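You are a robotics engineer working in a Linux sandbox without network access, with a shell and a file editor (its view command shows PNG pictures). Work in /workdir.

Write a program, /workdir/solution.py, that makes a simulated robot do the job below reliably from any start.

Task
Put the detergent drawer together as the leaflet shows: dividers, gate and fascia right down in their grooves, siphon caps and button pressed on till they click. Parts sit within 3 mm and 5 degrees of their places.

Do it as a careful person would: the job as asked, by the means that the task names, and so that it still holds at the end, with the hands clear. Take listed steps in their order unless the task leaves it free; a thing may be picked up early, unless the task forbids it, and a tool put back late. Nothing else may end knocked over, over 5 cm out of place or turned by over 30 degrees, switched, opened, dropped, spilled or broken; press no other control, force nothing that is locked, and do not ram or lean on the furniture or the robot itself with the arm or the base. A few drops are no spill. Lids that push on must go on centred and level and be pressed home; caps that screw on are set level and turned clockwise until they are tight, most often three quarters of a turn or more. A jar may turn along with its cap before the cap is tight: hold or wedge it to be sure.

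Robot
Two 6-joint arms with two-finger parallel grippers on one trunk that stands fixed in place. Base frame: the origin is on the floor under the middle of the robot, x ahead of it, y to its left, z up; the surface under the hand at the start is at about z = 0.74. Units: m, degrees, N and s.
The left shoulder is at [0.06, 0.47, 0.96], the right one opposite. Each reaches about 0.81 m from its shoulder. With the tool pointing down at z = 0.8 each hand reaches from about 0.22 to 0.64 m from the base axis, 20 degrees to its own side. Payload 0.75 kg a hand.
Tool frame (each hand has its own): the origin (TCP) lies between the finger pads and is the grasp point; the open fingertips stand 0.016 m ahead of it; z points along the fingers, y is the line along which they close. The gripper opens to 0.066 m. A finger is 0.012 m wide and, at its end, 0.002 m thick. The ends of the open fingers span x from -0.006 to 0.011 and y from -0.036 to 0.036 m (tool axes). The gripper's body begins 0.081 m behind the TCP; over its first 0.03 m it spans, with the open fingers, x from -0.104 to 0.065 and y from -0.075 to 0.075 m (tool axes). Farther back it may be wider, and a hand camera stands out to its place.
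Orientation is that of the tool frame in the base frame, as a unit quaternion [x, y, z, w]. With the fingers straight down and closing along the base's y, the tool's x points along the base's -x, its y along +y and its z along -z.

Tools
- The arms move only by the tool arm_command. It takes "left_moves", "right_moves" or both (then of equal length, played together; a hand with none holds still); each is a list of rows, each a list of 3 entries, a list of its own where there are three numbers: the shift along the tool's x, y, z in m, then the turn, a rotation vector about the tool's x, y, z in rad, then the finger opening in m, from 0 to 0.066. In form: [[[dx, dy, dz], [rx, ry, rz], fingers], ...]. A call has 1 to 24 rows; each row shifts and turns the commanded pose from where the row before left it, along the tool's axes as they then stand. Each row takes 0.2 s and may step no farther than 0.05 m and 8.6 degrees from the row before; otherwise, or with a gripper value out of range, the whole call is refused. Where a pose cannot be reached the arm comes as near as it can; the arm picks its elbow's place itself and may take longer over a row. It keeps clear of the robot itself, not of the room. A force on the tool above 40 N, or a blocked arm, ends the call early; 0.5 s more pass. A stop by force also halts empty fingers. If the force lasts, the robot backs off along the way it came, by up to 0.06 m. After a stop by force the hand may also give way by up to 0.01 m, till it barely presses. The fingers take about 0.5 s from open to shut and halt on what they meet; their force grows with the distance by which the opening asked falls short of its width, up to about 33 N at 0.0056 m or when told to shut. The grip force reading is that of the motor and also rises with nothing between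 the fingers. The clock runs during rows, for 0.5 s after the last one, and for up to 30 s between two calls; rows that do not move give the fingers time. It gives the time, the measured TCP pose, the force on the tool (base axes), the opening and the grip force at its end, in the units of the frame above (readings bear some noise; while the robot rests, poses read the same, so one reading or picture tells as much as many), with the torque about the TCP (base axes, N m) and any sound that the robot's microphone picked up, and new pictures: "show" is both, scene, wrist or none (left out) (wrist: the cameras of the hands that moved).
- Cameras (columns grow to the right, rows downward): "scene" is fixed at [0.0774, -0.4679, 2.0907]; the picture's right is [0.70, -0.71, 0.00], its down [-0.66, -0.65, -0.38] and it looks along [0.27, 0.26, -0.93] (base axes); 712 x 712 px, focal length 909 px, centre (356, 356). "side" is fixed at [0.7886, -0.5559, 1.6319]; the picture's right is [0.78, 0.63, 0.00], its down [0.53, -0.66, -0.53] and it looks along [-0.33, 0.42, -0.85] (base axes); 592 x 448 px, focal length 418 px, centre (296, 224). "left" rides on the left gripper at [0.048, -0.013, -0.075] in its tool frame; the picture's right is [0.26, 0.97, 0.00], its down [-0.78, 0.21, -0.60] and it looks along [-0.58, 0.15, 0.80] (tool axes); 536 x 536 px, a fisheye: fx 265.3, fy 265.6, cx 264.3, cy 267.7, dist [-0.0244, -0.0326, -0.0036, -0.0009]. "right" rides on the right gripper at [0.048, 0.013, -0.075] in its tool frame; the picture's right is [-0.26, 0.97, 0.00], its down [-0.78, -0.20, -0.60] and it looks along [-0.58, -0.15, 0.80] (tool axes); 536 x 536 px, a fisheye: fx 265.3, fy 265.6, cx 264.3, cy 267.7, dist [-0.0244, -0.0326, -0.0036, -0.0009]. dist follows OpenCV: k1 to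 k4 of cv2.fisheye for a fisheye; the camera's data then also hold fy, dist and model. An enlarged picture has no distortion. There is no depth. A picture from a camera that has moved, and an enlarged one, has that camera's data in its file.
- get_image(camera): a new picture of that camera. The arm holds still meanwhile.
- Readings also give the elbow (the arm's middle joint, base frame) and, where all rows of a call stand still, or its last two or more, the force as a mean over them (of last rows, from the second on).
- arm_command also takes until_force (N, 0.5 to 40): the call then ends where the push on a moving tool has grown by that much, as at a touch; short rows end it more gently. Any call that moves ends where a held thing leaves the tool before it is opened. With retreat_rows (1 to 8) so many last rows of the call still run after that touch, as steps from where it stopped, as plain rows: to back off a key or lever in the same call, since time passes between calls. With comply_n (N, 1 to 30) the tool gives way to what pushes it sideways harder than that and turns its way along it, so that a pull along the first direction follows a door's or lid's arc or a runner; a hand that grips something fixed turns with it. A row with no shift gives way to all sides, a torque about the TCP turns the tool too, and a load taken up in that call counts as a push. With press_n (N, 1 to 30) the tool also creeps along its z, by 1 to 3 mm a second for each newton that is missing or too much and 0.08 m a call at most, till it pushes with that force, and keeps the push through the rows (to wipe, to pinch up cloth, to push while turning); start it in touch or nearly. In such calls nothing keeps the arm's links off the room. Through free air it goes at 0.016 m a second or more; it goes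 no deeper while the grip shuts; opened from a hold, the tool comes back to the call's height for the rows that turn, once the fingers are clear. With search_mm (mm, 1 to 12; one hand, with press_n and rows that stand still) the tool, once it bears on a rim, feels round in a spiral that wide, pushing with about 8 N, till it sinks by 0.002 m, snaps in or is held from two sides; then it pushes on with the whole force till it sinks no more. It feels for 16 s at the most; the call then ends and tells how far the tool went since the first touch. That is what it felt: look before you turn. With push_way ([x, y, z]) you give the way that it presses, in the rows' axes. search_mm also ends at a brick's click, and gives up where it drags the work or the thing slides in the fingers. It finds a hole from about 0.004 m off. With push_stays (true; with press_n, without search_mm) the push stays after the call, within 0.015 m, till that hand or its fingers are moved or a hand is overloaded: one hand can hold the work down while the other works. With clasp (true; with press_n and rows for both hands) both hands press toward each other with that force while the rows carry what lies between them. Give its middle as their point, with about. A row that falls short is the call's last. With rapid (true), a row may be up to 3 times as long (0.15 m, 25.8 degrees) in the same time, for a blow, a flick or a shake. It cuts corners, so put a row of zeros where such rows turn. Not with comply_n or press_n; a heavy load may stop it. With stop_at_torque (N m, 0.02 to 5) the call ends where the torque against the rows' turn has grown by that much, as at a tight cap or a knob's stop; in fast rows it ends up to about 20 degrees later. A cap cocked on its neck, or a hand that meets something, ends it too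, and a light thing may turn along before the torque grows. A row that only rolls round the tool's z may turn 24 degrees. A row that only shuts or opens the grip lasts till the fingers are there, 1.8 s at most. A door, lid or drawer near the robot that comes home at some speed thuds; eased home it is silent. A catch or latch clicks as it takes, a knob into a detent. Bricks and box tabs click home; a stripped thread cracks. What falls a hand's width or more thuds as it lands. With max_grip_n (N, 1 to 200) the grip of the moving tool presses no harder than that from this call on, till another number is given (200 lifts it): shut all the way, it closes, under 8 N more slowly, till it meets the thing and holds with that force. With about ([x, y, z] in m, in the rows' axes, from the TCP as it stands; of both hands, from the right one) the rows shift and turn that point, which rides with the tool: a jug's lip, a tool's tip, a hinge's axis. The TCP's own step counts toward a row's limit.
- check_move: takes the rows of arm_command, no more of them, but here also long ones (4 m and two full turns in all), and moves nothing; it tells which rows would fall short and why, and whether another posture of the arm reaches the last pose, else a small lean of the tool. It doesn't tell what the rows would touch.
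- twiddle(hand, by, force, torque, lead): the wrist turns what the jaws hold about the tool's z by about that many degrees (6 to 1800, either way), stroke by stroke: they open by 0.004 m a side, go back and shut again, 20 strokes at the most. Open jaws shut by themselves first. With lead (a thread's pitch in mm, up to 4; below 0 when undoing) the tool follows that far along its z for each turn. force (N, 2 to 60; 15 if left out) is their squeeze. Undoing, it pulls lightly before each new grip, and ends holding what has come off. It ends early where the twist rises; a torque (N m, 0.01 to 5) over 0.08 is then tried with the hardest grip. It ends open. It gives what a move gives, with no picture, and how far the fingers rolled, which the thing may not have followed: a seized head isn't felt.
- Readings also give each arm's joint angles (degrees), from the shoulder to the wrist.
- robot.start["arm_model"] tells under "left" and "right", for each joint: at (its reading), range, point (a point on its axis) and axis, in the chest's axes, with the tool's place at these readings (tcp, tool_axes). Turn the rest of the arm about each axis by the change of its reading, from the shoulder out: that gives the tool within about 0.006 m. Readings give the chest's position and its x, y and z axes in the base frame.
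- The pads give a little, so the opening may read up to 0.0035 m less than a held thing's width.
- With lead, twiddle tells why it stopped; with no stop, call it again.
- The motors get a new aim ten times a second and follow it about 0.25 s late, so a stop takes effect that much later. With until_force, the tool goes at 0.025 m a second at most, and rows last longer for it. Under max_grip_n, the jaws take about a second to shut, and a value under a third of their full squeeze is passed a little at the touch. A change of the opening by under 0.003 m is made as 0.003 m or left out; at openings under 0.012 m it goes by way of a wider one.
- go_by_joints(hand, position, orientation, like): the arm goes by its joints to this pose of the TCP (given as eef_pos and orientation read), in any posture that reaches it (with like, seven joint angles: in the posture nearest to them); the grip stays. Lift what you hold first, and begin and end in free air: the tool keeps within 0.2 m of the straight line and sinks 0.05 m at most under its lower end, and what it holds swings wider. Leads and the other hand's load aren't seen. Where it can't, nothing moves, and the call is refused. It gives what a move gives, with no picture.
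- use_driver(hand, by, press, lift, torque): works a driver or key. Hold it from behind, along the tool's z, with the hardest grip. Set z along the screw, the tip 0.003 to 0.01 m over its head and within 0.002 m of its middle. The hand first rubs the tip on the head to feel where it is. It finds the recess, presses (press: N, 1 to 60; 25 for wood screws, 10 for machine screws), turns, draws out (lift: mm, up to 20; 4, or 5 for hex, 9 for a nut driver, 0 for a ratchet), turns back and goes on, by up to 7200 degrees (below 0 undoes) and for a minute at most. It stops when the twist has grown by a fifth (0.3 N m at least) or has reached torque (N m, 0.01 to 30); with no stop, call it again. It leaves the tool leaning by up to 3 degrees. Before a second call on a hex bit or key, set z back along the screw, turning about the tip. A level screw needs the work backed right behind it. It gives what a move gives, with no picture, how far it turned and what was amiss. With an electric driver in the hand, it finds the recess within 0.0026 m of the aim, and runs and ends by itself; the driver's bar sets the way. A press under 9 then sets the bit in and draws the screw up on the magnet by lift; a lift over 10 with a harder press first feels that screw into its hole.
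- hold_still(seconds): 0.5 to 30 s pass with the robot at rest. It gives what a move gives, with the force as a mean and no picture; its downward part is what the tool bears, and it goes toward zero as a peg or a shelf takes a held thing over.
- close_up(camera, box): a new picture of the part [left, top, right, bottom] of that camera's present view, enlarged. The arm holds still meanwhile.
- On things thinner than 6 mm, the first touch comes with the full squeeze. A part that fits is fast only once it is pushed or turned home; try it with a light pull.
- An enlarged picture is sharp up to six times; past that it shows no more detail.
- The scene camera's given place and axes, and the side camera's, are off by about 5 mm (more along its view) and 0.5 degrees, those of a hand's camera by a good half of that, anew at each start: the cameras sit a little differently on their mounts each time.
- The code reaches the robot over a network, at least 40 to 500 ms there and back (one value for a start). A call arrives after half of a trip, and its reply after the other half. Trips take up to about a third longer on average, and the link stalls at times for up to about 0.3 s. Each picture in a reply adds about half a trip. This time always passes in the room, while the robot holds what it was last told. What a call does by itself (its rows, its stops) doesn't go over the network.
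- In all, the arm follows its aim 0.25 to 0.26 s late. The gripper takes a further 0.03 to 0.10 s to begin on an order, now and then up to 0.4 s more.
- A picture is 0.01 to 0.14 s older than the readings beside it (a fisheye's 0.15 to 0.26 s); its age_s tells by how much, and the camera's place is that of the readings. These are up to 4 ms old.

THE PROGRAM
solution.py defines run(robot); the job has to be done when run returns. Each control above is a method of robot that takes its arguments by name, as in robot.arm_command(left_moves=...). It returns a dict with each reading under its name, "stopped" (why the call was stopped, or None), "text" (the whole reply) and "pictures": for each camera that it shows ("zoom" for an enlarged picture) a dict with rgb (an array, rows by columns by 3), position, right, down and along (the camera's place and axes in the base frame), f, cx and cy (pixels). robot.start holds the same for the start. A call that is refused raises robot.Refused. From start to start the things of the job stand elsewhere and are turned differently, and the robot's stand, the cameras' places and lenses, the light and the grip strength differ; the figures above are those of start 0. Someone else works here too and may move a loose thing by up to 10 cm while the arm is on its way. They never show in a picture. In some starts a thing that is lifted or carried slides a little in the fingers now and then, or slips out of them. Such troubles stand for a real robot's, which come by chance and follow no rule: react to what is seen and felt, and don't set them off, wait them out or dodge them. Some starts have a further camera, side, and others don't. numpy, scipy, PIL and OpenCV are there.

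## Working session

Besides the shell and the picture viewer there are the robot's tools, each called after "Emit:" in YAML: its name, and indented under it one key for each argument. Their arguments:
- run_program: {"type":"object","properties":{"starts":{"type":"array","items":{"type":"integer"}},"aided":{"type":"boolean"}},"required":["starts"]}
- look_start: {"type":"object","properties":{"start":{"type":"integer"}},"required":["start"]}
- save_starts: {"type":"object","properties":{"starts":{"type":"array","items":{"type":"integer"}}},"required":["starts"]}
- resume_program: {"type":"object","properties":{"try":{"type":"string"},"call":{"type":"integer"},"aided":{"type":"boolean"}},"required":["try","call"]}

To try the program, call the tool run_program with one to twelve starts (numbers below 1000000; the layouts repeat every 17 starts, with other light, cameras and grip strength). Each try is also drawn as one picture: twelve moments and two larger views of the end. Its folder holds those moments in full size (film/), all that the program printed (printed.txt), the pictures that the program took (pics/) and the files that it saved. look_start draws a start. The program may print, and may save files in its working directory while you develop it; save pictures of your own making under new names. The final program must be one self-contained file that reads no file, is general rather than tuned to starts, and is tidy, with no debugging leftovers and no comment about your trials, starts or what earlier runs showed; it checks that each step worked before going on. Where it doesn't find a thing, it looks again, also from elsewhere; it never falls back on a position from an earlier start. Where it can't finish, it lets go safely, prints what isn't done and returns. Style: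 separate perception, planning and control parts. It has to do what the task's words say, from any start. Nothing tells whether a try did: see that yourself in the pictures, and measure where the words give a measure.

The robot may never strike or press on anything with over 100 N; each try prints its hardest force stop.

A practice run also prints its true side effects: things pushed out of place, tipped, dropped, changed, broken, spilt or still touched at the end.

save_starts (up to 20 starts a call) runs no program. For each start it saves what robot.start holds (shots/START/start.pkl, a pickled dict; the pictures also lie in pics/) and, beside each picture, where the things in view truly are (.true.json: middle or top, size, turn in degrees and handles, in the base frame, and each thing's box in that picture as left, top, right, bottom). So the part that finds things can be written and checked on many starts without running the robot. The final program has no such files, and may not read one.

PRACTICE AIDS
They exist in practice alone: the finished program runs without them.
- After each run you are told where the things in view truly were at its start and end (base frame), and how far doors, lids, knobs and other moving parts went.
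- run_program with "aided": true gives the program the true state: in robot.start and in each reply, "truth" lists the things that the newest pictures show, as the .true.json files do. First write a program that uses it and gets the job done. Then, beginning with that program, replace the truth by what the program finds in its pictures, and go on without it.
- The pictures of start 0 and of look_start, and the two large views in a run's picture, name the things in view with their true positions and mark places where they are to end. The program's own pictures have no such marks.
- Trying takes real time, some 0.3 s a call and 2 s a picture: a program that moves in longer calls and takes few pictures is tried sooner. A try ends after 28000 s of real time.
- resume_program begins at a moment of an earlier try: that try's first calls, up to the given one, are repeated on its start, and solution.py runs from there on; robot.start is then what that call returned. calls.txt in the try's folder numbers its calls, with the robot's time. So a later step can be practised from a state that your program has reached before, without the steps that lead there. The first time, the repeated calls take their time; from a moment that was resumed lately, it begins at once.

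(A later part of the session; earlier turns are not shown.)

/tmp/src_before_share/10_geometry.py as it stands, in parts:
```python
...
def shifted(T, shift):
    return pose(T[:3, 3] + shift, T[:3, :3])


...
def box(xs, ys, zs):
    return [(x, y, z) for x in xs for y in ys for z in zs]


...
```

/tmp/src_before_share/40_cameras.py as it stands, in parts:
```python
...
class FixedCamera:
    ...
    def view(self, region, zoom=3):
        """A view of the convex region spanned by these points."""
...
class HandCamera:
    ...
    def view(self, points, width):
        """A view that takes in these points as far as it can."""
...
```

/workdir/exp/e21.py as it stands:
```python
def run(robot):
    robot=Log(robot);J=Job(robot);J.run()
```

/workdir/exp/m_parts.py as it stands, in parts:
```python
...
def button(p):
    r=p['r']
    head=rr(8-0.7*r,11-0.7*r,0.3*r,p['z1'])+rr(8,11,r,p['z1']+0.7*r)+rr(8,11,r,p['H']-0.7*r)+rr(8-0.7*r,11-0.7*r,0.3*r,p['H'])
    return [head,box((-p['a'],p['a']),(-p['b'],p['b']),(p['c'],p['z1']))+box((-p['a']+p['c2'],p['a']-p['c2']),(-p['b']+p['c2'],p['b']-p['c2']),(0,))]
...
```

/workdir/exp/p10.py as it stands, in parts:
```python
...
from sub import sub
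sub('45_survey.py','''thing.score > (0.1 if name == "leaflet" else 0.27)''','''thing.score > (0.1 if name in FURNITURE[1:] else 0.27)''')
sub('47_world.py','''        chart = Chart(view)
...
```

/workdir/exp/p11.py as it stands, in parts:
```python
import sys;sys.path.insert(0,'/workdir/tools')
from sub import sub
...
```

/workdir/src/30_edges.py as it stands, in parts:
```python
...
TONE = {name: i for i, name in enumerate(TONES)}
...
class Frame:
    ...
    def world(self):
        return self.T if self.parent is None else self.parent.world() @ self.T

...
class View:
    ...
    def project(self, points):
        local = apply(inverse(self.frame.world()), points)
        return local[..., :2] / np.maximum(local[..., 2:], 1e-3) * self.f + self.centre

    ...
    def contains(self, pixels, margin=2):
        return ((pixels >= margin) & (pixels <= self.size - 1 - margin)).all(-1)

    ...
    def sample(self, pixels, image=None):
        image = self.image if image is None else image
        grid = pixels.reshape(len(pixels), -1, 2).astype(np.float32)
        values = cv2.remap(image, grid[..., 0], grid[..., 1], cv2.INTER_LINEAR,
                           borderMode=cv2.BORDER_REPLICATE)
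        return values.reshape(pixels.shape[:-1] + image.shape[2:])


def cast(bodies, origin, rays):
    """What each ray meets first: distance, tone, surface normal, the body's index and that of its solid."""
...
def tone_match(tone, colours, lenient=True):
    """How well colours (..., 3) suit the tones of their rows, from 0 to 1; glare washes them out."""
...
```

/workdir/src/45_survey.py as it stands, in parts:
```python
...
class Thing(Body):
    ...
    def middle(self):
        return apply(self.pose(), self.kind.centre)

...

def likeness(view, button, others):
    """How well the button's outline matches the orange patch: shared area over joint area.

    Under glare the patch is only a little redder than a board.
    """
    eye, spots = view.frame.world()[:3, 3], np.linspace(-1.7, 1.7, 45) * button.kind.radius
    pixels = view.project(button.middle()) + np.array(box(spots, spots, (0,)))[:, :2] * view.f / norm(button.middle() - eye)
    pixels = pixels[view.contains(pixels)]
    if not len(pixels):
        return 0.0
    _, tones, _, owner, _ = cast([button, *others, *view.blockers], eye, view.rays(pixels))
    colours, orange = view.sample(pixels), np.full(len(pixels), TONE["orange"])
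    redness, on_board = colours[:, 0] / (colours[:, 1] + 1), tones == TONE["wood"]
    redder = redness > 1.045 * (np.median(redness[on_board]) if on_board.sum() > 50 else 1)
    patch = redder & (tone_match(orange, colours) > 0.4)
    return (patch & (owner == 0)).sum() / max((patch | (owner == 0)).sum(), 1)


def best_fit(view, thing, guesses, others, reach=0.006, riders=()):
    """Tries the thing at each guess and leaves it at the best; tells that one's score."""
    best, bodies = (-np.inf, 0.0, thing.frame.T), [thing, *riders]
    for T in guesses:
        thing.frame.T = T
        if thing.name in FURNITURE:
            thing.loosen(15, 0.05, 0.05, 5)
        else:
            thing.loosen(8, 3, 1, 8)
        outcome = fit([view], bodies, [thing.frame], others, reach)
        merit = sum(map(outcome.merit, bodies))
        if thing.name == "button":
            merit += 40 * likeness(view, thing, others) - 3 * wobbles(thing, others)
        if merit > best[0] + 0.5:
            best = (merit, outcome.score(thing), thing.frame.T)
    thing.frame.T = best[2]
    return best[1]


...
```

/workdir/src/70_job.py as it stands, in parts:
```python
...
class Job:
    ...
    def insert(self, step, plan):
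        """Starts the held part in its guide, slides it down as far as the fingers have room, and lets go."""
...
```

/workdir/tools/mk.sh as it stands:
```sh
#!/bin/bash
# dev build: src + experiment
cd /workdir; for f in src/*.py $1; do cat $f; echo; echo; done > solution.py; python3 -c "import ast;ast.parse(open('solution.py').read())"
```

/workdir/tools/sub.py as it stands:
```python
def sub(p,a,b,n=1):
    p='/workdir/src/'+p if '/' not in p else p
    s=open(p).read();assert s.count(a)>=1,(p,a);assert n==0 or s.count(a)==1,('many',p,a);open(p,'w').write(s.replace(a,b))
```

```bash
cd /workdir && cat exp/sv2.py && cat src/47_world.py
```

```text
"""survey replay: fascia and long divider against the true turn, with the margin over the reverse"""
import sys,time,json,re;sys.path.insert(0,'tools')
from dev import *
G=load_src();globals().update(G)
for run in sys.argv[1:]:
    r=Replay(run,0);w=World(r);keep={};vv=w.camera.view
    def view(*a): keep['v']=vv(*a);return keep['v']
    w.camera.view=view;w.survey([s.name for s in leaflet_steps()]);v=keep['v']
    j=json.load(open('shots/%d/pics/000_scene.true.json'%(int(run.split('start')[1])%17)));j=j if isinstance(j,list) else j.get('things',j)
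    out=[len(w.things)]
    for name in('fascia','long divider'):
        tr=[t for t in j if name in t['name']][0]
        for t in w.named(name):
            T=t.pose();m=[]
            for P in (T,turned(T,rot(Z,180),apply(T,t.kind.top))):
                t.frame.T=P;t.loosen(2,1,.5,1);m.append(fit([v],[t],[t.frame],w.things,.002).merit(t))
            t.frame.T=T
            out.append('%s lies %d tilt %s yaw err %.0f margin %.0f'%(name,t.lies(),tr['tilt'],(heading(T[:3,0])-tr['yaw']+180)%360-180,m[0]-m[1]))
    print(run[5:],*out,flush=True)
# ======================================================================================
# Perception: keeping track of everything
# ======================================================================================

FIRM_GRIP = (1.0, 0.5, 0.8, 1.2, 2, 1.2)


class Trouble(Exception):
    """A step did not go as planned."""


def cube(middle, half):
    return middle + np.array(box(*[(-half, half)] * 3))


class World:
    """The things on the table, as the fixed cameras and the hands' cameras show them."""

    REGION = np.array(box((0.2, 0.72), (-0.62, 0.48), (TABLE + BOARD,)))

    def __init__(self, robot):
        self.camera = FixedCamera(robot, "scene")
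        self.things, self.fixtures, self.edge = [], [], None

    def named(self, name):
        return [thing for thing in self.things if thing.name == name]

    @property
    def drawer(self):
        return self.named("drawer")[0]

    @property
    def boards(self):
        return [thing for thing in self.things if thing.kind.tone == "wood"]

    def loose(self, name=None):
        """The parts, or those of one name, that are not yet in their seats."""
        return [thing for thing in self.things if not thing.seated and thing.name not in FURNITURE and name in (None, thing.name)]

    def obstacles(self, but=()):
        return [thing for thing in self.things if not thing.held and thing not in but] + self.fixtures

    def survey(self, parts, zoom=3):
        """Finds the furniture and these loose parts from above, with the arms out of the way."""
        view = self.camera.view(self.REGION, zoom)
        if self.edge is None:
            self._place_camera(view)
        chart = Chart(view)
        found = self._find_drawer(view, chart)
        find_all(FURNITURE[1:3], view, chart, found)
        found += [board for board in self.boards if board.name not in [thing.name for thing in found]]
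        self.edge = chart.edge if self.edge is None else self.edge
        cloth = chart.cloth()
        if cloth:
            chart.strike_out(cloth)
        found += [thing for thing in self.things if thing.held]
        self._find_loose(view, chart, found, list(FURNITURE[3:]) + parts)
        if not self.fixtures:
            self.fixtures = [self._side_wall()] + [cloth] * bool(cloth)
        note("survey", [(t.name, round(t.score, 2)) for t in found])  #DEV

    def _place_camera(self, view):
        """Corrects the fixed camera's pose by the drawer and the boards, which stand flat on the table."""
        chart = Chart(view)
        found = self._find_drawer(view, chart)
        find_all(FURNITURE[1:3], view, chart, found)
        for thing in found:
            thing.loosen(15, 0.02, 0.02, 3)
        fit([view], found, [view.frame] + [thing.frame for thing in found], reach=0.004)

    def _find_drawer(self, view, chart):
        """The drawer, and what is in it."""
        if not self.named("drawer"):
            found = []
            find_all(["drawer"], view, chart, found)
            if not found:
                raise Trouble("the drawer is not to be seen")
            return found
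        drawer, parts = self.drawer, self.with_parts(self.drawer)[1:]
        white = chart.maps["white"]
        chart.maps["white"] = np.maximum(white, chart.maps["blue"] * any(part.name == "cover" for part in parts))
        guesses = [shifted(T, Z * (TABLE - T[2, 3])) for T in chart.guesses(drawer.kind, [], 3)]
        guesses += [T @ pose(rotation=rot(Z, 180)) for T in guesses]
        chart.maps["white"] = white
        drawer.score = best_fit(view, drawer, [drawer.pose()] + guesses, [], 0.012, parts)
        if drawer.score < 0.25:
            raise Trouble("the drawer is not to be seen")
        chart.strike_out(drawer, tones=("white", "grey"))
        for part in parts:
            chart.strike_out(part, 3)
        return [drawer] + parts

    def search_from(self, arm, parts):
        """Looks for those of these parts that are missing with a hand's camera."""
        region = apply(arm.camera.frame.world(), box((-0.3, 0.3), (-0.3, 0.3), (0.3,)))
        view = self.look(arm, region)
        chart = Chart(view)
        for thing in self.things:
            if thing.kind.tone != "wood":
                chart.strike_out(thing)
        self._find_loose(view, chart, self.things, parts)

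    def _find_loose(self, view, chart, known, names):
        """Makes the known things, and those of these names that the view shows beside them, all there is."""
        missing = [name for name in KINDS for _ in range(names.count(name) - [t.name for t in known].count(name))]
        find_all(missing, view, chart, known)
        self.things = known
        for thing in known:
            if thing.frame.parent is None:
                thing.square_up()
                if thing.name == "cap" and thing.lies():
                    thing.loosen(1, 1, 0.5, 1)
                    tell_ends(view, thing, fit([view], [thing], [thing.frame], known, 0.001))

    def _side_wall(self):
        """The table ends at a wall on the right: the hands stay near the things on that side."""
        y = min(thing.corners()[:, 1].min() for thing in self.things) / MM - 140
        return Body(solids("other", box((-100, 1000), (y - 200, y), (0, 2000))), Frame(np.eye(4)))

    def look(self, arm, points, detail=None, sought=None, checked=None, doubted=False, aloft=False):
        """Fits the tool and the things in view to the hand's pictures of some points, and of a detail.

        A thing that is sought may have been moved, and if doubted may lie another way round;
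        one that is checked may stand off its seat. Aloft, what the hand holds touches nothing else.
        """
        views = [arm.camera.view(region, arm.width) for region in (points, detail) if region is not None]
        view = views[0]
        tool, doubt = arm.frame, arm.calibration.uncertainty()
        tool.expected, tool.information = tool.T.copy(), np.linalg.inv(doubt)
        seen = [thing for thing in self.things if thing.name != "leaflet"
                and view.contains(view.project(apply(thing.pose(), thing.kind.skin)), -20).sum() > 4]
        standing = [thing for thing in seen if not thing.held]
        movable = [thing for thing in seen if not thing.seated or thing is checked]
        for thing in self.things:
            thing.score = 0.0
        if not standing:
            return view
        distance = min(norm(thing.middle() - view.frame.world()[:3, 3]) for thing in standing)
        shift, turn = np.sqrt(np.diag(doubt).reshape(2, 3).max(1))
        reach = 3 * np.hypot(shift, turn * distance)
        if reach > 0.006:
            search(view, standing, [tool], seen, reach, np.degrees(2.5 * turn))
        if sought in standing:
            sought.loosen(15, 0.05, 0.1, 8) if sought.name in FURNITURE else sought.loosen(15, 3, 1, 8)
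            search(view, [t for t in self.with_parts(sought) if t in seen], [sought.frame], seen, 0.02, 12)
            if doubted and sought.name not in FURNITURE:
                sought.square_up()
                best_fit(view, sought, [sought.pose()] + rivals(sought, self.boards), seen, 0.003)
        for thing in standing:
            if thing.name == "drawer" or thing.name == "long divider" and thing is sought:
                self._try_lengthwise(view, thing, seen)
        if checked in seen:
            self._try_heights(view, checked, seen)
        if sought and arm.holds in seen:
            self._find_in_hand(views[-1], arm.holds, seen)
            if aloft:
                self._find_slide(views[-1], arm.holds, seen)
        for thing in movable:
            self._loosen(thing, tool, thing is sought or thing is checked)
        outcome = fit(views, seen, [tool] + [thing.frame for thing in movable], (), 0.003, 0.0008)
        for thing in seen:
            thing.score = outcome.score(thing)
        if max(thing.score for thing in standing) > 0.3:
            arm.calibration.learn(tool.T, outcome.covariance[:6, :6])
        show(views, outcome, arm, seen)  #DEV
        for thing in seen:
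            if thing.name == "cap" and not thing.seated and (aloft or not thing.held):
                tell_ends(views[-1], thing, outcome)
        return view

    def with_parts(self, thing):
        return [other for other in self.things if thing.frame in other.frame.chain()]

    def _try_lengthwise(self, view, thing, others):
        """A long thing's long edges fit wherever it is along its length: tries it at several places.

        The long divider, which only its ribs tell from its reverse, is also tried end for end.
        """
        bodies = [part for part in self.with_parts(thing) if part in others]
        T, tried = thing.frame.T, []
        span, turns, tilt = (15, (0,), 0.05) if thing.name == "drawer" else (30, (0, 180), 0.5)
        for turn, shift in itertools.product(turns, range(-span, span + 1, 3)):
            thing.frame.T = T @ pose(shift * MM * X, rot(Z, turn))
            thing.loosen(2, tilt, 0.1, 0.5)
            outcome = fit([view], bodies, [thing.frame], others, 0.002, 0.002)
            merit = sum(map(outcome.merit, bodies))
            if len(turns) > 1:
                merit += outcome.merit(thing, lambda edges: np.abs(edges.along[:, 0]) < 0.5)
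            tried.append((merit - 0.1 * abs(shift), thing.frame.T) if shift or turn else (merit + 2, T))
        thing.frame.T = max(tried, key=lambda rival: rival[0])[1]
        if (np.array(gap(T, thing.frame.T)) > (0.001, 90)).any(): note("lengthwise", thing.name, (difference(T, thing.frame.T) / MM_DEG)[[0, 5]], np.array([m for m, _ in tried]).round())  #DEV

    def _try_heights(self, view, thing, others):
        """A part may have stuck on its way down."""
        T, tried = thing.frame.T, []
        for height in (0, 5, 10, 16, 22, 30):
            thing.frame.T = shifted(T, height * MM * Z)
            self._loosen(thing, None, True)
            outcome = fit([view], [thing], [thing.frame], others, 0.002, 0.002)
            tried.append((outcome.merit(thing) - 3 - 0.1 * height, thing.frame.T) if height else (outcome.merit(thing), T))
        thing.frame.T = max(tried, key=lambda rival: rival[0])[1]
        if thing.frame.T is not T: note("heights", np.array([m for m, _ in tried]))  #DEV

    @staticmethod
    def _find_in_hand(view, thing, others):
        """A held thing may have slid or turned between the pads."""
        T, pads = thing.frame.T, thing.frame.parent.T @ pose(PADS)
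        thing.loosen_about(pads, FIRM_GRIP)
        outcome = fit([view], [thing], [thing.frame], others, 0.002, 0.001)
        best = (outcome.merit(thing) + 2 + 0.05 * outcome.amount(thing), T)
        thing.frame.T = thing.as_gripped
        thing.loosen_about(pads, FIRM_GRIP)
        merit = fit([view], [thing], [thing.frame], others, 0.002, 0.001).merit(thing)
        best = max(best, (merit, thing.frame.T), key=lambda rival: rival[0])
        thing.frame.T = T
        thing.loosen_about(pads, (3, 0.5, 2, 1.5, 6, 1.5))
        for angle, across, along in itertools.product((0, -4, 4, -9, 9), (0, -4, 4), (0, 4)):
            thing.frame.T = turned(shifted(T, np.array([across, 0, along]) * MM), rot(Y, angle), PADS)
            merit = fit([view], [thing], [thing.frame], others, 0.002, 0.001).merit(thing)
            slid = norm(apply(thing.frame.T @ inverse(T), PADS) - PADS) / MM
            best = max(best, (merit - 0.25 * slid ** 2, thing.frame.T), key=lambda rival: rival[0])
        thing.frame.T = best[1]
        note("  in hand", difference(T @ inverse(T) @ pose(PADS), best[1] @ inverse(T) @ pose(PADS)) / MM_DEG)  #DEV

    @staticmethod
    def _find_slide(view, thing, others):
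        """A plate that has slid down looks like one that is off centre; but the pads keep it centred."""
        T, tool = thing.frame.T, thing.frame.parent.T
        square, down, tried = thing.between_pads(T), unit(-tool[2, :3] * (1, 0, 1)), []
        for slide in (0, 4):
            thing.frame.T = shifted(square, slide * MM * down)
            thing.loosen_about(tool @ pose(PADS, np.c_[np.cross(Y, down), Y, down]), (1, 0.15, 4, 0.7, 2, 0.7))
            tried.append((fit([view], [thing], [thing.frame], others, 0.002, 0.0008).merit(thing) - slide / 4, thing.frame.T))
        slid = max(tried, key=lambda rival: rival[0])[1]
        thing.frame.T = slid if norm(apply(slid @ inverse(square), PADS) - PADS) > 0.002 else T
        if thing.frame.T is not T: note("slid in hand", (apply(slid @ inverse(square), PADS) - PADS) / MM)  #DEV

    @staticmethod
    def _loosen(thing, tool, unsure):
        if thing.held:
            thing.loosen_about(tool.T @ pose(PADS), FIRM_GRIP)
        elif thing.kind.tone == "wood":
            thing.loosen(0.5, 0.05, 0.1, 0.2)
        elif thing.name == "drawer":
            thing.loosen(5 if unsure else 2, 0.05, 0.1, 3 if unsure else 1)
        elif thing.seated:
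            thing.loosen(*((2, 1, 4, 2) if thing.name == "cover" else (0.35, 1, 5, 0.7)))
        else:
            thing.loosen(5 if unsure else 1.5, 2, 0.7, 4 if unsure else 2)
```

```bash
cd /workdir && cat src/70_job.py
```

```text
# ======================================================================================
# Control: the job
# ======================================================================================

HEDGES = ((0, 0), (0, 0), (-2.5, 0), (2.5, 0), (0, 1.8), (0, -1.8), (-4.5, 0), (4.5, 0))


class Job:
    def __init__(self, robot):
        self.robot, self.world = robot, World(robot)
        self.arms = [Arm(robot, "left"), Arm(robot, "right")]
        self.steps, self.upset = leaflet_steps(), False

    # ---- getting about ----

    def go(self, arm, goal):
        """Takes one tool to a pose, with the other one out of the way."""
        for other in self.arms:
            if other is not arm and goal is not arm.rest:
                self.park(other)
        relief, arm.bound_for = Relief(self.world.obstacles()), goal
        goal = shifted(goal, Z * np.clip(relief.rise(goal[None], arm.opening, 4)[0] + 0.006, 0, 0.1))
        arm.trim = np.zeros(6)
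        arm.follow(plan_way(arm, goal, relief))

    def park(self, arm):
        if gap(arm.tool(), arm.rest)[0] > 0.04:
            self.go(arm, arm.rest)

    def find_mount(self, arm):
        views, widths = [], []
        for opening in (0.02, 0.045):
            arm.grip(opening)
            views.append(arm.camera.view(apply(arm.tool(), box((-0.02, 0.02), (-0.035, 0.035), (0, 0.02))), arm.width))
            widths.append(arm.width)
        arm.camera.find_mount(views, widths)

    def see(self, arm, points, thing, **options):
        """Looks, and makes sure that a thing is there."""
        clear = 0.18 if thing.name == "button" else 0.28
        self.world.look(arm, points, **options)
        if thing.score < clear and "sought" not in options:
            self.world.look(arm, points, sought=thing, **options)
        if thing.score < clear:
            raise Trouble("the %s is not where it was" % thing.name)

    # ---- taking and letting go ----

    def inspect(self, plan):
        """Has a close look at what is to be taken."""
        arm, thing = plan.arm, plan.thing
        arm.grip(WIDEST)
        self.go(arm, shifted(thing.pose() @ plan.grip, 0.07 * Z))
        region = cube(apply(thing.pose(), plan.grip[:3, 3]), 0.07)
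        if thing.name in ("cap", "button"):
            self.world.look(arm, region, sought=thing)
            region = cube(thing.middle(), 0.035)
        self.see(arm, region, thing, sought=thing, doubted=True)
        if thing.name == "cap" and thing.lies():
            self.see_ends(arm, thing)
        thing.square_up()

    def see_ends(self, arm, cap):
        """Looks at a lying cap from beyond either end till it is clear which one is open."""
        for tool in plan_end_views(arm, cap):
            if cap.certainty < 0.7:
                self.go(arm, tool)
                self.world.look(arm, cube(cap.middle(), 0.06), cap.corners(), sought=cap, doubted=True)

    def take(self, plan):
        """Shuts the fingers on a thing, unless a last look shows that it lies otherwise; tells whether it did."""
        arm, thing, world = plan.arm, plan.thing, self.world
        note("take", thing.name, arm.side, round(plan.quality, 2), "lean", lean(thing.pose() @ plan.grip).round(), plan.grip[:3, 3] / MM, plan.width, plan.room)  #DEV

        def grip(height=0.0):
            return shifted(thing.pose() @ plan.grip, height * Z)

        def look(**options):
            self.see(arm, cube(apply(grip(), FINGERTIP), 0.035), thing, **options)

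        if (np.array(gap(arm.tool(), grip(0.07))) > (0.015, 5)).any():
            self.go(arm, grip(0.07))
        arm.grip(plan.width + plan.room)
        arm.line(grip(0.028))
        expected = grip()
        look(sought=thing, doubted=thing.score < 0.45 or thing.name in ("button", "fascia"))
        if (np.array(gap(expected, grip())) > (0.02, 15)).any() or Relief(world.obstacles()).hand_rise(grip()[None], 0) > 0:
            note("lies otherwise", gap(expected, grip()))  #DEV
            arm.line(shifted(expected, 0.07 * Z))
            return False
        clear = max(thing.corners()[:, 2].max() - apply(grip(), FINGERTIP)[2], 0.004) + 0.004
        arm.aim(grip(min(clear, 0.018)), -Z, FINGERTIP, 0.8)
        look()
        if not self.lower_fingers(arm, grip()):
            raise Trouble("the fingers do not get to the %s" % thing.name)
        arm.grip(0)
        note("gripped", difference(arm.tool() @ pose(FINGERTIP), grip() @ pose(FINGERTIP))[:3] / MM, arm.width)  #DEV
        if not arm.has(plan.width):
            arm.grip(plan.width + plan.room)
            raise Trouble("the fingers missed the %s" % thing.name)
        thing.grip, thing.may_seat, arm.holds, arm.held_width = plan.grip, plan.seats, thing, plan.width
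        thing.as_gripped = thing.between_pads(inverse(arm.tool()) @ thing.pose())
        thing.attach(arm.frame, thing.as_gripped)
        return True

    @staticmethod
    def lower_fingers(arm, goal):
        """Brings the open fingers down to a pose, or onto the floor just above it; tells whether they got there."""
        trim, height, short = arm.trim, 0.0, 0.0
        for tries in range(8):
            miss = arm.aim(shifted(goal, height * Z), -Z, FINGERTIP, 0.6)
            if np.abs(miss @ goal[:3, :3]).max() < (1.1 + tries / 6) * MM or norm(miss) > 0.005 and norm(arm.force()) > 18:
                break
            if short > 0.0015 and -miss[2] > 0.75 * short:
                arm.trim, height, short = trim, height - miss[2], 0.0
                note("floor", height / MM)  #DEV
                if height > 0.0045:
                    return False
            else:
                short = -miss[2]
        return norm(miss) < 0.004

    def pick_up(self, plan):
        arm, thing = plan.arm, plan.thing
        if not self.take(plan):
            return False
        arm.line(shifted(arm.tool(), 0.04 * Z), 0.04)
        self.world.look(arm, cube(thing.middle(), 0.06), thing.corners(), sought=thing, aloft=True)
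        if not arm.has(plan.width):
            raise Trouble("the %s slipped from the fingers" % thing.name)
        return True

    def let_go(self, arm, parent=None):
        """Opens the fingers and lifts them off; what they held is then fixed to the parent frame."""
        thing = arm.holds
        T = thing.pose() if parent is None else inverse(parent.world()) @ thing.pose()
        thing.attach(parent, T)
        thing.grip, arm.holds = None, None
        arm.grip(arm.held_width + ROOM_TO_LEAVE)
        arm.line(shifted(arm.tool(), 0.035 * Z))

    # ---- the three kinds of move ----

    def slide(self, plan):
        """Slides the drawer along the table."""
        arm, drawer = plan.arm, plan.thing
        note("slide to", plan.goal[:2, 3], heading(plan.goal[:3, 0]), len(plan.way))  #DEV
        if not self.take(plan):
            return
        start = drawer.pose()
        tools = [shifted(T, 0.0015 * Z) @ inverse(drawer.frame.T) for T in [start] + plan.way[1:]]
        arm.follow([arm.calibration.joints_for(between(a, b, share)) for a, b in zip(tools, tools[1:]) for share in (1 / 3, 2 / 3, 1)])
        self.let_go(arm)
        drawer.frame.T = flat_pose(*drawer.pose()[:2, 3], TABLE, heading(drawer.pose()[:3, 0]))
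        arm.grip(WIDEST)
        self.see(arm, drawer.corners(), drawer, sought=drawer)
        note("slid to", drawer.pose()[:2, 3], heading(drawer.pose()[:3, 0]))  #DEV

    def set_down(self, plan):
        """Puts the held part on the table, to take it anew."""
        arm, thing, world = plan.arm, plan.thing, self.world
        note("set down at", plan.goal[:3, 3], plan.goal[2, :3])  #DEV

        def tool(height):
            return shifted(plan.goal, height * Z) @ inverse(thing.frame.T)

        self.go(arm, tool(0.03))
        world.look(arm, cube(thing.middle() - 0.03 * Z, 0.1), thing.corners(), sought=thing, aloft=True)
        arm.aim(tool(0.006), -Z, FINGERTIP, 0.9)
        arm.aim(tool(-0.001), -Z, FINGERTIP, 0.0, back=0.009)
        self.let_go(arm)
        thing.frame.T = come_to_rest(thing.kind, turned(thing.pose(), level(thing.pose()), thing.middle()), world.boards)
        arm.grip(WIDEST)
        self.see(arm, cube(thing.middle(), 0.1), thing, sought=thing, doubted=True)
        thing.square_up()

    def insert(self, step, plan):
        """Starts the held part in its guide, slides it down as far as the fingers have room, and lets go."""
        arm, thing, drawer = plan.arm, plan.thing, self.world.drawer
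        entry = Entry(step, plan, drawer)

        def look(**options):
            self.see(arm, entry.region(), drawer, detail=entry.detail(), **options)
            note("rel", (entry.feet_from(entry.goal) - step.entry * Z).ravel() / MM, round(entry.off_line(), 1))  #DEV
            if not arm.has(arm.held_width):
                raise Trouble("the %s slipped from the fingers" % thing.name)

        step.goal = entry.goal
        for each in self.arms:
            each.heard_click = False
        self.go(arm, entry.tool_aloft())
        checkpoint(self, "hover", plan=plan)  #DEV
        for hedge in HEDGES:
            look(sought=drawer, aloft=True)
            thing.may_seat &= gap(thing.frame.T, thing.as_gripped)[1] < 25
            if not thing.may_seat:
                raise Trouble("the %s is not the right way round in the fingers" % thing.name)
            entry.hedge(*hedge)
            self.line_up(arm, entry, look)
            if self.enter(arm, entry, look) and self.descend(arm, entry, look):
                break
            arm.line(shifted(arm.tool(), (max(entry.depth(), 0) + 0.02) * Z), 0.03)
            arm.line(entry.tool_aloft())
        else:
            step.failures += 1
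            thing.may_seat = step.failures % 2 == 1 and thing.name != "cap"
            raise Trouble("the %s does not enter its guide" % step.name)
        self.let_go(arm, drawer.frame)
        thing.frame.T, thing.seated, step.thing = step.goal, True, thing
        checkpoint(self, "released", plan=plan)  #DEV

    @staticmethod
    def line_up(arm, entry, look):
        """Comes at the guide anew till the part stands just before it, and in line with it."""
        pivot = apply(entry.thing.frame.T, entry.feet.mean(0))
        arm.aim(entry.tool_before(0.009), entry.way(), pivot, 0.9)
        look()
        for tries in range(14):
            arm.aim(entry.tool_before(0.003 / -entry.approach.way[2]), entry.way(), pivot, 0.45)
            if entry.off_line() < 1 + tries / 14:
                look()
                if entry.off_line() < 1.15 + tries / 14:
                    return

    @staticmethod
    def enter(arm, entry, look):
        """Goes on into the mouth of the guide; tells whether the part is in it."""
        arm.advance(entry.way() * (entry.feet_from(entry.mouth)[0, 2] + entry.approach.depth) / -entry.approach.way[2])
        look(sought=entry.drawer)
        for least in (-0.001, 0.0025, 0.0035):
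            if entry.depth() < 0.0015 and entry.depths().max() > least and not entry.tips_over():
                arm.advance(-0.003 * Z)
                look()
        return entry.depth() > 0.0015 and entry.in_guide()

    def descend(self, arm, entry, look):
        """Slides the part down as far as the fingers have room; tells whether it may be let go."""
        step, around = entry.step, Relief(self.world.obstacles())
        rise = max(around.rise(entry.tool_for(entry.goal)[None], arm.held_width + room, 2)[0] for room in (0, ROOM_TO_LEAVE))
        rise = np.clip(rise, step.rests_at + 0.0005, step.release)
        note("down", rise)  #DEV
        if step.clicks:
            arm.advance(Z * min(rise + entry.depth() - step.entry, 0))
            look()  #DEV
            return True
        arm.line(entry.tool_for(shifted(entry.goal, rise * Z)), 0.02)
        look(sought=entry.drawer)
        return entry.depth() > min(0.012, 0.3 * step.entry) and entry.in_guide()

    # ---- making sure ----

    def off_seat(self, arm, thing, seat):
        """Looks at a part in the drawer; tells how far it is from its seat: sideways and at its highest corner."""
        drawer, thing.frame.T = self.world.drawer, seat
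        self.see(arm, cube(thing.middle(), 0.06), drawer, sought=drawer, checked=thing)
        moves = apply(thing.frame.T, thing.kind.corners) - apply(seat, thing.kind.corners)
        note("off seat", thing.name, round(thing.score, 2), moves.mean(0) / MM, moves[:, 2].max() / MM)  #DEV
        return norm(moves.mean(0)[:2]), moves[:, 2].max()

    def clicked(self):
        return any(arm.heard_click for arm in self.arms)

    def press(self, step):
        """Pushes a part down with the shut fingertips, harder till it is home; tells the arm, and whether it is."""
        world, thing = self.world, step.thing

        def top():
            return apply(thing.pose(), thing.kind.top)

        def over(height):
            return shifted(tool, top() + height * Z - apply(tool, FINGERTIP))

        arm, tool = plan_press(self.arms, thing, Relief(world.obstacles()))
        self.go(arm, over(0.035))
        arm.grip(0)
        self.off_seat(arm, thing, step.goal)
        arm.aim(over(0.012), -Z, FINGERTIP, 0.8)
        self.see(arm, cube(top(), 0.05), world.drawer)
        for tries in range(6):
            arm.aim(over(0.004), -Z, FINGERTIP, 0.6)
            if norm((apply(arm.tool(), FINGERTIP) - top())[:2]) < (1.3 + tries / 3) * MM:
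                break
        before = apply(arm.tool(), FINGERTIP)  #DEV
        for force in (9, 16, 23, 30) if step.clicks else (6, 12, 18):
            arm.press(force, 2)
            proud = (apply(arm.tool(), FINGERTIP) - apply(world.drawer.pose() @ step.goal, thing.kind.top))[2]
            note("pressed", force, lean(tool).round(), (apply(arm.tool(), FINGERTIP) - before) / MM, arm.force(), "proud", round(proud / MM, 1))  #DEV
            home = self.clicked() if step.clicks else proud < 0.004
            if home:
                break
        arm.advance(0.05 * Z, 0.05)
        arm.anchor()
        arm.line(over(0.035))
        return arm, home

    def secure(self, arm, step):
        """Checks the part that was put in, and presses it home if it needs that.

        Seen from above, a plate's height is known only roughly; in doubt it is pressed and felt.
        """
        felt_home = False
        for tries in range(3):
            if tries or not arm:
                arm, felt_home = self.press(step)
            aside, above = self.off_seat(arm, step.thing, step.goal)
            looks_home = step.thing.score > 0.2 and aside < 0.002 and above < max(0.002, 0.16 * step.entry * felt_home)
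            if self.clicked() if step.clicks else looks_home:
                step.thing.frame.T, step.done = step.goal, True
                return
        raise Trouble("the %s is not right down" % step.name)

    def look_in_seat(self, step):
        """A part that was lost over its guide may have dropped into it."""
        world, thing = self.world, Thing(step.name, step.goal)
        thing.attach(world.drawer.frame, step.goal)
        thing.seated = True
        others = [t for t in world.things if t.seated or t.name != step.name or norm(t.middle() - thing.middle()) > 0.03]
        arm, tool = plan_press(self.arms, thing, Relief(world.obstacles()))
        arm.grip(WIDEST)
        self.go(arm, shifted(tool, 0.04 * Z))
        before, world.things = world.things, others + [thing]
        try:
            if self.off_seat(arm, thing, step.goal)[0] < 0.002 and thing.score > 0.35:
                step.thing = thing
        finally:
            if not step.thing:
                world.things = before
        step.goal = step.thing and step.goal

    # ---- the whole ----

    def do(self, step):
        """Gets a step's part into the drawer, sliding that or setting the part down on the way if need be."""
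        done = []
        while len(done) < 10:
            what, plan = plan_next(self.world, self.arms, self.steps, step, done)
            done.append(what)
            if what == "slide":
                self.inspect(plan)
                self.slide(plan)
                continue
            if not plan.arm.holds:
                self.inspect(plan)
                aim = step if what == "seat" else None
                plan = plan_again(self.world, plan, aim)
                plan = plan and self.pick_up(plan) and plan_again(self.world, plan, aim)
            if plan and what != "seat":
                self.set_down(plan)
            elif plan:
                self.insert(step, plan)
                self.secure(plan.arm, step)
                checkpoint(self, "done " + step.name)  #DEV
                return
        raise Trouble("the %s does not get to its place" % step.name)

    def make_sure_of(self, name):
        """Sees to it that a loose part of this name is known; looks again, more closely and from elsewhere."""
        world, parts = self.world, [step.name for step in self.steps]

        if not world.loose(name):
            self.start_afresh(zoom=5)
        for arm, tool in plan_search(world, self.arms) if not world.loose(name) else ():
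            arm.grip(WIDEST)
            self.go(arm, tool)
            world.search_from(arm, parts)
            if world.loose(name):
                break
        if not world.loose(name):
            raise Trouble("the %s is nowhere to be seen" % name)

    def prepare(self):
        for arm in self.arms:
            arm.anchor()
            self.find_mount(arm)
            self.park(arm)
        self.world.survey([step.name for step in self.steps])

    def free_hand(self, arm):
        """After a mishap: lifts a hand clear; it keeps a part that it still holds."""
        if not arm.anchored:
            arm.anchor()
        thing = arm.holds
        if thing and (thing.name == "drawer" or not arm.has(arm.held_width)):
            self.let_go(arm)
        elif not thing and arm.width > arm.opening + 0.0007:
            arm.grip(arm.width + ROOM_TO_LEAVE)
        if apply(arm.tool(), FINGERTIP)[2] < TABLE + 0.12:
            arm.line(shifted(arm.tool(), 0.06 * Z), 0.04)
        self.park(arm)

    def start_afresh(self, zoom=3):
        for arm in sorted(self.arms, key=lambda arm: -gap(arm.tool(), arm.rest)[0]):
            self.free_hand(arm)
        self.world.survey([step.name for step in self.steps], zoom)

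    def put_away(self):
        """Sets down whatever part is in a hand."""
        for arm in self.arms:
            if arm.holds:
                plan = plan_putting_away(self.world, arm)
                self.set_down(plan)

    def persist(self, action, tries):
        """Tries an action till it goes through, starting afresh after each mishap; tells whether it did."""
        for attempt in range(tries):
            try:
                if self.upset:
                    self.start_afresh(zoom=3 + attempt // 2 % 2)
                self.upset = False
                action()
                return True
            except Exception as trouble:
                if not isinstance(trouble, Trouble): note(__import__("traceback").format_exc())  #DEV
                note("TROUBLE", trouble)  #DEV
                print(trouble)
                self.upset = True
                for arm in self.arms:
                    arm.snags += [arm.bound_for] * (arm.bound_for is not arm.rest)
                    arm.bound_for = arm.rest
                checkpoint(self, "trouble")  #DEV
        return False

    def carry_out(self, step):
        if step.goal is not None and not step.thing and not any(arm.holds for arm in self.arms):
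            self.look_in_seat(step)
        if step.thing:
            plan = step.name == "fascia" and plan_freeing(self.world, self.arms, step)
            if plan:
                self.inspect(plan)
                self.slide(plan)
            self.secure(None, step)
        else:
            self.make_sure_of(step.name)
            self.do(step)

    def run(self):
        self.persist(self.prepare, 3)
        checkpoint(self, "surveyed")  #DEV
        self.carry_on()

    def carry_on(self):
        for step in self.steps:
            if not step.done and not self.persist(lambda: self.carry_out(step), 6):  #DEV
                break
        self.persist(self.put_away, 3)
        self.persist(self.start_afresh, 2)
        missing = [step.name for step in self.steps if not step.done]
        print("Not done: " + ", ".join(missing) if missing else "The drawer is put together.")
```

```bash
cd /workdir && export OMP_NUM_THREADS=1 OPENBLAS_NUM_THREADS=1 && (python3 exp/sv2.py runs/038_start55 runs/038_start62 runs/038_start67 runs/038_start69 > /tmp/o1.txt 2>&1 &  python3 exp/sv2.py runs/038_start74 runs/038_start80 runs/038_start81 runs/038_start82 > /tmp/o2.txt 2>&1; wait); cat /tmp/o1.txt /tmp/o2.txt | cut -c1-900; cat exp/bt.py
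```

```text
038_start55 13 fascia lies 0 tilt 0 yaw err -1 margin 42 long divider lies 0 tilt 0 yaw err -0 margin 25
038_start62 13 fascia lies 0 tilt 0 yaw err 0 margin 31 long divider lies 0 tilt 0 yaw err -0 margin 24
038_start67 13 fascia lies 0 tilt 0 yaw err 0 margin 18 long divider lies 0 tilt 0 yaw err -0 margin 20
038_start69 13 fascia lies 0 tilt 0 yaw err 0 margin 27 long divider lies 0 tilt 0 yaw err 0 margin 25
038_start74 13 fascia lies 0 tilt 0 yaw err -0 margin 20 long divider lies 0 tilt 0 yaw err -0 margin 28
038_start80 13 fascia lies 0 tilt 0 yaw err -0 margin 26 long divider lies 0 tilt 0 yaw err -0 margin 36
038_start81 13 fascia lies 0 tilt 0 yaw err -0 margin 31 long divider lies 0 tilt 0 yaw err 0 margin 28
038_start82 13 fascia lies 1 tilt 98 yaw err -9 margin 141 long divider lies 0 tilt 0 yaw err -0 margin 35
import sys,re;sys.path.insert(0,'tools');sys.path.insert(0,'exp')
from cross import *
np.set_printoptions(precision=2,suppress=True,linewidth=200)
run,good=sys.argv[1],int(sys.argv[2]);L={n:(d,f) for n,d,f in looks('runs/'+run)}
TG=[T for name,T,h,s in L[good][0]['things'] if name=='button'][0];ims=[]
for n in map(int,sys.argv[3:]):
    tool,v,th,D=rebuild(*L[n]);t=[t for t in th if t.name=='button'][0];T=t.frame.T;B=[b for b in th if b.kind.tone=='wood']
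    for P in (T,TG):
        t.frame.T=P;t.loosen(8,3,1,8);o=fit([v],[t],[t.frame],th,.003)
        print(n,'merit',round(o.merit(t),1),'amount',round(o.amount(t)),'like',round(likeness(v,t,th),2),np.array(gap(t.pose(),TG))*(1000,1),'px mm',round(norm(t.middle()-v.frame.world()[:3,3])/v.f/MM,2))
    t.frame.T=T;best_fit(v,t,[T]+rivals(t,B),th,.003);print('   best',min(np.array(gap(t.pose()@w,TG)).round(3).tolist()[::-1] for w in t.kind.twins))
```

```bash
cd /workdir && cat tools/n.sh tools/seg.sh; grep -n "left the tool" -B12 -A25 runs/038_start74/notes.txt | cut -c1-220 | head -90
```

```text
#!/bin/bash
# n.sh RUN FROM TO : condensed notes
awk -v a=${2:-0} -v b=${3:-99999} '{c=substr($1,2)+0; if($1 ~ /^\[[0-9]/){k=(c>=a&&c<=b)} if(k)print}' /workdir/runs/$1/notes.txt | grep -v "${X:-  aim\|find\| look \|in hand\|checkpoint [^t]\|mount\|cap end\|survey}" | sed 's/np.float64//g; s/  */ /g; s/\([0-9]\.[0-9][0-9][0-9]\)[0-9]*/\1/g' | cut -c1-${W:-170}
#!/bin/bash
# seg.sh RUN from-pattern to-pattern
sed -n "/$2/,/$3/p" /workdir/runs/$1/notes.txt | grep -v "  aim \|find \|survey\|in hand \[0. 0" | sed -E 's/np.float64//g; s/ +/ /g; s/look ([0-9]+) \[[^]]*\]/look \1/' | cut -c1-${W:-150}
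134-[125 247s] checkpoint released
135-[126 247s] look 40 [-0.45  0.12 -0.11 -0.27 -0.05  0.18] drawe:0.71 sipho:0.80 divid:0.35 cover:0.77 long :0.51 short:0.71
136-[126 247s] off seat short divider 0.71 [-0.23  0.01  1.51] 1.5524470272343251
137-[126 247s] checkpoint done short divider
138-[126 247s] next short divider None -inf best -inf
139-[130 269s] look 41 [ 1.98 -1.77 -0.67  0.27  0.39 -0.11] drawe:0.75 sipho:0.68 divid:0.74 gate:0.52 long :0.72 fasci:0.75 short:0.56 short:0.44
140-[130 269s] take fascia left -1.03 lean 2.0 [-6.   2.8 71. ] 0.012 0.013000000000000001
141-[133 275s] look 42 [ 0.34 -0.47 -0.14  0.03  0.    0.1 ] drawe:0.62 divid:0.74 gate:0.47 long :0.65 fasci:0.66 short:0.62
142-[134 279s]   aim [ 0.19  0.4   0.74  0.08 -0.14 -0.25] [ 0.2 -0.2  2.1]
143-[135 279s] look 43 [ 0.    0.06  0.15  0.02 -0.02 -0.01] drawe:0.66 divid:0.74 gate:0.59 fasci:0.66 short:0.63
144-[136 282s]   aim [ 0.93 -0.41  0.94 -0.06  0.03  0.22] [1.3 0.1 3.1]
145-[137 283s] gripped [ 0.9   0.58 -1.23] 0.0111
146:[138 286s] STOPPED left stopped in row 6 (left hand): the held thing left the tool; the commanded pose is now the measured one [ 3.5 -1.9 -0.1] []
147:[138 286s] TROUBLE the left arm was stopped: stopped in row 6 (left hand): the held thing left the tool; the commanded pose is now the measured one
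148-[138 286s] checkpoint trouble
149-[153 298s] find siphon board 0.79
150-[153 298s] find divider board 0.64
151-[153 298s] find leaflet 0.7
152-[153 298s] find cover 0.78
153-[153 298s] find gate 0.57
154-[153 298s] find cap 0.77
155-[153 298s] find cap 0.68
156-[153 298s] find button 0.56
157-[153 298s] find fascia 0.66
158-[153 298s] find short divider 0.66
159-[153 298s] survey [('drawer', np.float64(0.72)), ('long divider', np.float64(0.62)), ('short divider', 0.0), ('siphon board', np.float64(0.79)), ('divider board', np.float64(0.64)), ('leaflet', np.float64(0.7)), ('co
160-[153 298s] next short divider None -inf best -inf
161-[156 328s] look 44 [-0.07 -0.17 -0.15 -0.05  0.24 -0.05] drawe:0.71 long :0.71 divid:0.73 gate:0.56 fasci:0.72 short:0.60
162-[156 328s] take fascia left -1.25 lean 17.0 [-6.    5.03 69.97] 0.012 0.013000000000000001
163-[159 334s] look 45 [ 0.39 -0.13 -0.37  0.09 -0.08 -0.02] drawe:0.62 divid:0.79 gate:0.61 fasci:0.63 short:0.63
164-[160 337s]   aim [-0.05  0.04 -1.68 -0.13  0.22  0.37] [ 0.6 -0.8  2.3]
165-[161 337s] look 46 [ 0.05 -0.35  0.2  -0.21  0.09 -0.08] drawe:0.69 divid:0.78 fasci:0.67 short:0.60
166-[162 340s]   aim [-0.12  0.07  1.02  0.14  0.18 -0.35] [ 0.8 -1.1  2. ]
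167-[163 342s] gripped [ 0.36  0.01 -1.26] 0.0111
168-[166 345s]   in hand [0. 0. 0. 0. 0. 0.]
169-[166 345s] look 47 [ 0.01 -0.15 -0.25 -0.07  0.07  0.04] drawe:0.73 long :0.81 divid:0.73 fasci:0.67 short:0.57
170-[166 345s] set down at [0.45 0.4  0.74] [0. 0. 1.]
171-[171 360s]   in hand [0. 0. 0. 0. 0. 0.]
172-[171 360s] look 48 [-3.3   3.12  3.55  1.7   0.84 -0.33] divid:0.60 fasci:0.66
```

```bash
cd /workdir && cp -r src /tmp/src_p19 && cat > exp/p20.py <<'EOF'
import sys;sys.path.insert(0,'/workdir/tools')
from sub import sub
sub('45_survey.py','''def likeness(view, button, others):
    """How well the button's outline matches the orange patch: shared area over joint area.

    Under glare the patch is only a little redder than a board.
    """
    eye, spots = view.frame.world()[:3, 3], np.linspace(-1.7, 1.7, 45) * button.kind.radius
    pixels = view.project(button.middle()) + np.array(box(spots, spots, (0,)))[:, :2] * view.f / norm(button.middle() - eye)
    pixels = pixels[view.contains(pixels)]
    if not len(pixels):
        return 0.0
    _, tones, _, owner, _ = cast([button, *others, *view.blockers], eye, view.rays(pixels))
    colours, orange = view.sample(pixels), np.full(len(pixels), TONE["orange"])
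    redness, on_board = colours[:, 0] / (colours[:, 1] + 1), tones == TONE["wood"]
    redder = redness > 1.045 * (np.median(redness[on_board]) if on_board.sum() > 50 else 1)
    patch = redder & (tone_match(orange, colours) > 0.4)
    return (patch & (owner == 0)).sum() / max((patch | (owner == 0)).sum(), 1)
''','''def orange_patch(view, button, others):
    """Rays on a grid round the button, which of them show orange, and which are believed to meet the button.

    Under glare the patch is only a little redder than a board.
    """
    eye, spots = view.frame.world()[:3, 3], np.linspace(-1.7, 1.7, 45) * button.kind.radius
    grid = np.array(box(spots, spots, (0,)))[:, :2] * view.f / norm(button.middle() - eye)
    pixels = view.project(button.middle()) + grid
    pixels = pixels[view.contains(pixels)]
    if not len(pixels):
        return np.empty((0, 3)), np.empty(0, bool), np.empty(0, bool)
    rays = view.rays(pixels)
    _, tones, _, owner, _ = cast([button, *others, *view.blockers], eye, rays)
    colours, orange = view.sample(pixels), np.full(len(pixels), TONE["orange"])
    redness, on_board = colours[:, 0] / (colours[:, 1] + 1), tones == TONE["wood"]
    redder = redness > 1.045 * (np.median(redness[on_board]) if on_board.sum() > 50 else 1)
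    return rays, redder & (tone_match(orange, colours) > 0.4), owner == 0


def likeness(view, button, others):
    """How well the button's outline matches the orange patch: shared area over joint area."""
    _, patch, outline = orange_patch(view, button, others)
    return (patch & outline).sum() / max((patch | outline).sum(), 1)


def on_patch(view, button, guesses, others):
    """The guesses, slid so that the button's outline is centred on the orange patch; those that this moves."""
    moved = []
    for T in guesses:
        button.frame.T = T
        rays, patch, outline = orange_patch(view, button, others)
        if min(patch.sum(), outline.sum()) > 20:
            drop = button.middle()[2] - view.frame.world()[2, 3]
            seen, believed = (ray * drop / min(ray[2], -0.1) for ray in (rays[patch].mean(0), rays[outline].mean(0)))
            moved += [shifted(T, seen - believed)] * bool(norm(seen - believed) > 0.0015)
    return moved
''')
sub('45_survey.py','''    best, bodies = (-np.inf, 0.0, thing.frame.T), [thing, *riders]
    for T in guesses:
''','''    best, bodies = (-np.inf, 0.0, thing.frame.T), [thing, *riders]
    for T in guesses + (on_patch(view, thing, guesses, others) if thing.name == "button" else []):
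''')
EOF
python3 exp/p20.py && export OMP_NUM_THREADS=1 OPENBLAS_NUM_THREADS=1 && tools/seg.sh 038_start81 "done cover" "done button" | grep -n "look\|TROUBLE\|take" | cut -c1-140 | head -40; grep -n "def rays" -A8 src/40_cameras.py
```

```text
3:[375 703s] look 106 drawe:0.29 sipho:0.62 cover:0.46 butto:0.48
4:[375 703s] take button right -1.21 lean 9.0 [-11.04 0. 24.28] 0.022 0.013000000000000001
5:[380 716s] look 107 sipho:0.82 butto:0.00
6:[380 716s] TROUBLE the button is not where it was
9:[395 753s] look 108 sipho:0.75 butto:0.60
10:[395 753s] take button right -1.32 lean 16.0 [-11.83 0. 20.27] 0.022 0.013000000000000001
11:[398 759s] look 109 sipho:0.68 butto:0.62
12:[400 762s] look 110 sipho:0.65 butto:0.58
14:[407 772s] look 111 sipho:0.65 butto:0.43
16:[410 778s] look 112 drawe:0.49 cover:0.45 sipho:0.65 butto:0.47
17:[416 787s] look 113 drawe:0.47 cover:0.56 sipho:0.63 butto:0.49
20:[420 804s] look 114 drawe:0.85 cover:0.65 gate:0.63 long :0.39 sipho:0.57 divid:0.67
22:[420 804s] take drawer left -2.4 lean 0.0 [-72.2 -56.5 46. ] 0.003 0.013000000000000001
23:[423 808s] look 115 drawe:0.81 gate:0.58 long :0.51 divid:0.63
24:[425 811s] look 116 drawe:0.81 gate:0.62 long :0.53 divid:0.51
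26:[432 823s] look 117 drawe:0.83 cover:0.73 gate:0.64 long :0.47 sipho:0.75 divid:0.48 butto:0.45
29:[437 840s] look 118 drawe:0.69 sipho:0.74 butto:0.05
30:[437 840s] TROUBLE the button is not where it was
33:[457 876s] look 119 drawe:0.69 sipho:0.74 butto:0.36
34:[457 876s] take button right -7.67 lean 39.0 [ 0. 7.42 29.22] 0.016 0.013000000000000001
35:[461 884s] look 120 sipho:0.67 butto:0.59
38:[465 893s] look 121 drawe:0.70 sipho:0.75 butto:0.18
39:[465 893s] TROUBLE the button is not where it was
42:[485 928s] look 122 drawe:0.69 sipho:0.74 butto:0.26
43:[485 928s] take button right -1.65 lean 15.0 [ 0.27 -0. 31.83] 0.022 0.013000000000000001
44:[489 937s] look 123 sipho:0.77 butto:0.66
47:[493 947s] look 124 drawe:0.68 sipho:0.75 butto:0.36
48:[493 947s] take button right -7.43 lean 48.0 [ 0. 14.87 28.76] 0.016 0.008
49:[497 955s] look 125 sipho:0.74 butto:0.53
52:[501 964s] look 126 drawe:0.70 sipho:0.75 butto:0.39
53:[501 964s] take button right -6.89 lean 41.0 [-7.42 0. 29.22] 0.022 0.013000000000000001
54:[505 971s] look 127 sipho:0.72 butto:0.53
55:[507 974s] look 128 sipho:0.67 butto:0.55
57:[512 980s] look 129 drawe:0.66 sipho:0.71 butto:0.32
59:[516 989s] look 130 drawe:0.58 cover:0.77 gate:0.76 long :0.53 divid:0.74 butto:0.49 fasci:0.44
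61:[519 993s] look 131 drawe:0.56 cover:0.70 gate:0.70 long :0.44 divid:0.67 butto:0.49 fasci:0.50
63:[522 996s] look 132 drawe:0.49 cover:0.68 long :0.34 divid:0.63 butto:0.32 fasci:0.50
65:[525 998s] look 133 drawe:0.47 cover:0.78 long :0.38 divid:0.56 butto:0.39 fasci:0.70
69:[528 1001s] look 134 drawe:0.43 cover:0.68 long :0.30 divid:0.51 butto:0.35 fasci:0.63
72:[531 1005s] look 135 drawe:0.54 cover:0.82 gate:0.51 long :0.38 divid:0.63 butto:0.66 fasci:0.45
```

```bash
cd /workdir && export OMP_NUM_THREADS=1 OPENBLAS_NUM_THREADS=1 && grep -n "rays" src/*.py | head -20; time python3 exp/bt.py 038_start81 127 118 121 122 124 126
```

```text
src/10_geometry.py:111:    def cast(self, origin, rays):
src/10_geometry.py:113:        slopes = rays @ self.normals.T
src/10_geometry.py:119:        near = entering[np.arange(len(rays)), face]
src/30_edges.py:59:    def rays(self, pixels):
src/30_edges.py:85:def cast(bodies, origin, rays):
src/30_edges.py:87:    depth = np.full(len(rays), np.inf)
src/30_edges.py:88:    tone, (owner, piece) = np.zeros(len(rays), int), np.full((2, len(rays)), -1)
src/30_edges.py:89:    normal = np.tile(Z, (len(rays), 1))
src/30_edges.py:92:        local_origin, local_rays = apply(inverse(T), origin), rays @ T[:3, :3]
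src/30_edges.py:96:            close = np.flatnonzero(local_rays @ towards >= np.sqrt(slack) if slack > 0
src/30_edges.py:97:                                   else np.ones(len(rays), bool))
src/30_edges.py:100:            t, face = solid.cast(local_origin, local_rays[close])
src/30_edges.py:176:        rays = view.rays(np.concatenate([self.pixels - 0.25 * self.normal, self.pixels + 0.25 * self.normal]))
src/30_edges.py:177:        rays, depth, tone, normal, owner, piece = (a.reshape((2, count) + a.shape[1:]) for a in
src/30_edges.py:178:                                                   (rays, *cast([self.body] + others, eye, rays)))
src/30_edges.py:180:        grazed = (distance - np.minimum(depth, distance)) * np.abs((normal * rays).sum(-1)) < 0.3 * distance / view.f
src/45_survey.py:258:    rays = view.rays(pixels)
src/45_survey.py:259:    _, tones, _, owner, _ = cast([button, *others, *view.blockers], eye, rays)
src/45_survey.py:263:    return rays, redder & (tone_match(orange, colours) > 0.4), owner == 0
src/45_survey.py:277:        rays, patch, outline = orange_patch(view, button, others)
118 merit -2.6 amount 11 like 0.43 [ 37.14 153.35] px mm 0.84
118 merit 2.4 amount 11 like 0.8 [1.   3.69] px mm 0.86
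   best [1.508, 0.001]
121 merit -1.1 amount 12 like 0.49 [ 37.48 172.89] px mm 0.85
121 merit 1.7 amount 11 like 0.82 [0.73 3.43] px mm 0.87
   best [1.853, 0.0]
122 merit 0.4 amount 10 like 0.49 [ 23.78 178.43] px mm 0.82
122 merit 2.6 amount 11 like 0.82 [0.83 3.58] px mm 0.84
   best [1.941, 0.001]
124 merit 2.9 amount 12 like 0.88 [  3.94 101.15] px mm 0.81
124 merit 1.6 amount 11 like 0.82 [0.71 3.45] px mm 0.83
   best [78.953, 0.004]
126 merit 2.4 amount 13 like 0.82 [0.89 4.13] px mm 0.85
126 merit 2.6 amount 11 like 0.75 [0.74 3.44] px mm 0.85
   best [4.13, 0.001]
real	0m9.835s
user	0m9.709s
sys	0m0.088s
```

```bash
cd /workdir && tools/mk.sh exp/e21.py && rm -rf runs/035_* runs/036_start3[4679] runs/036_start4[02] && df -h /workdir | tail -1
```

```text
/dev/vda        252G  7.3G   74G   9% /
```

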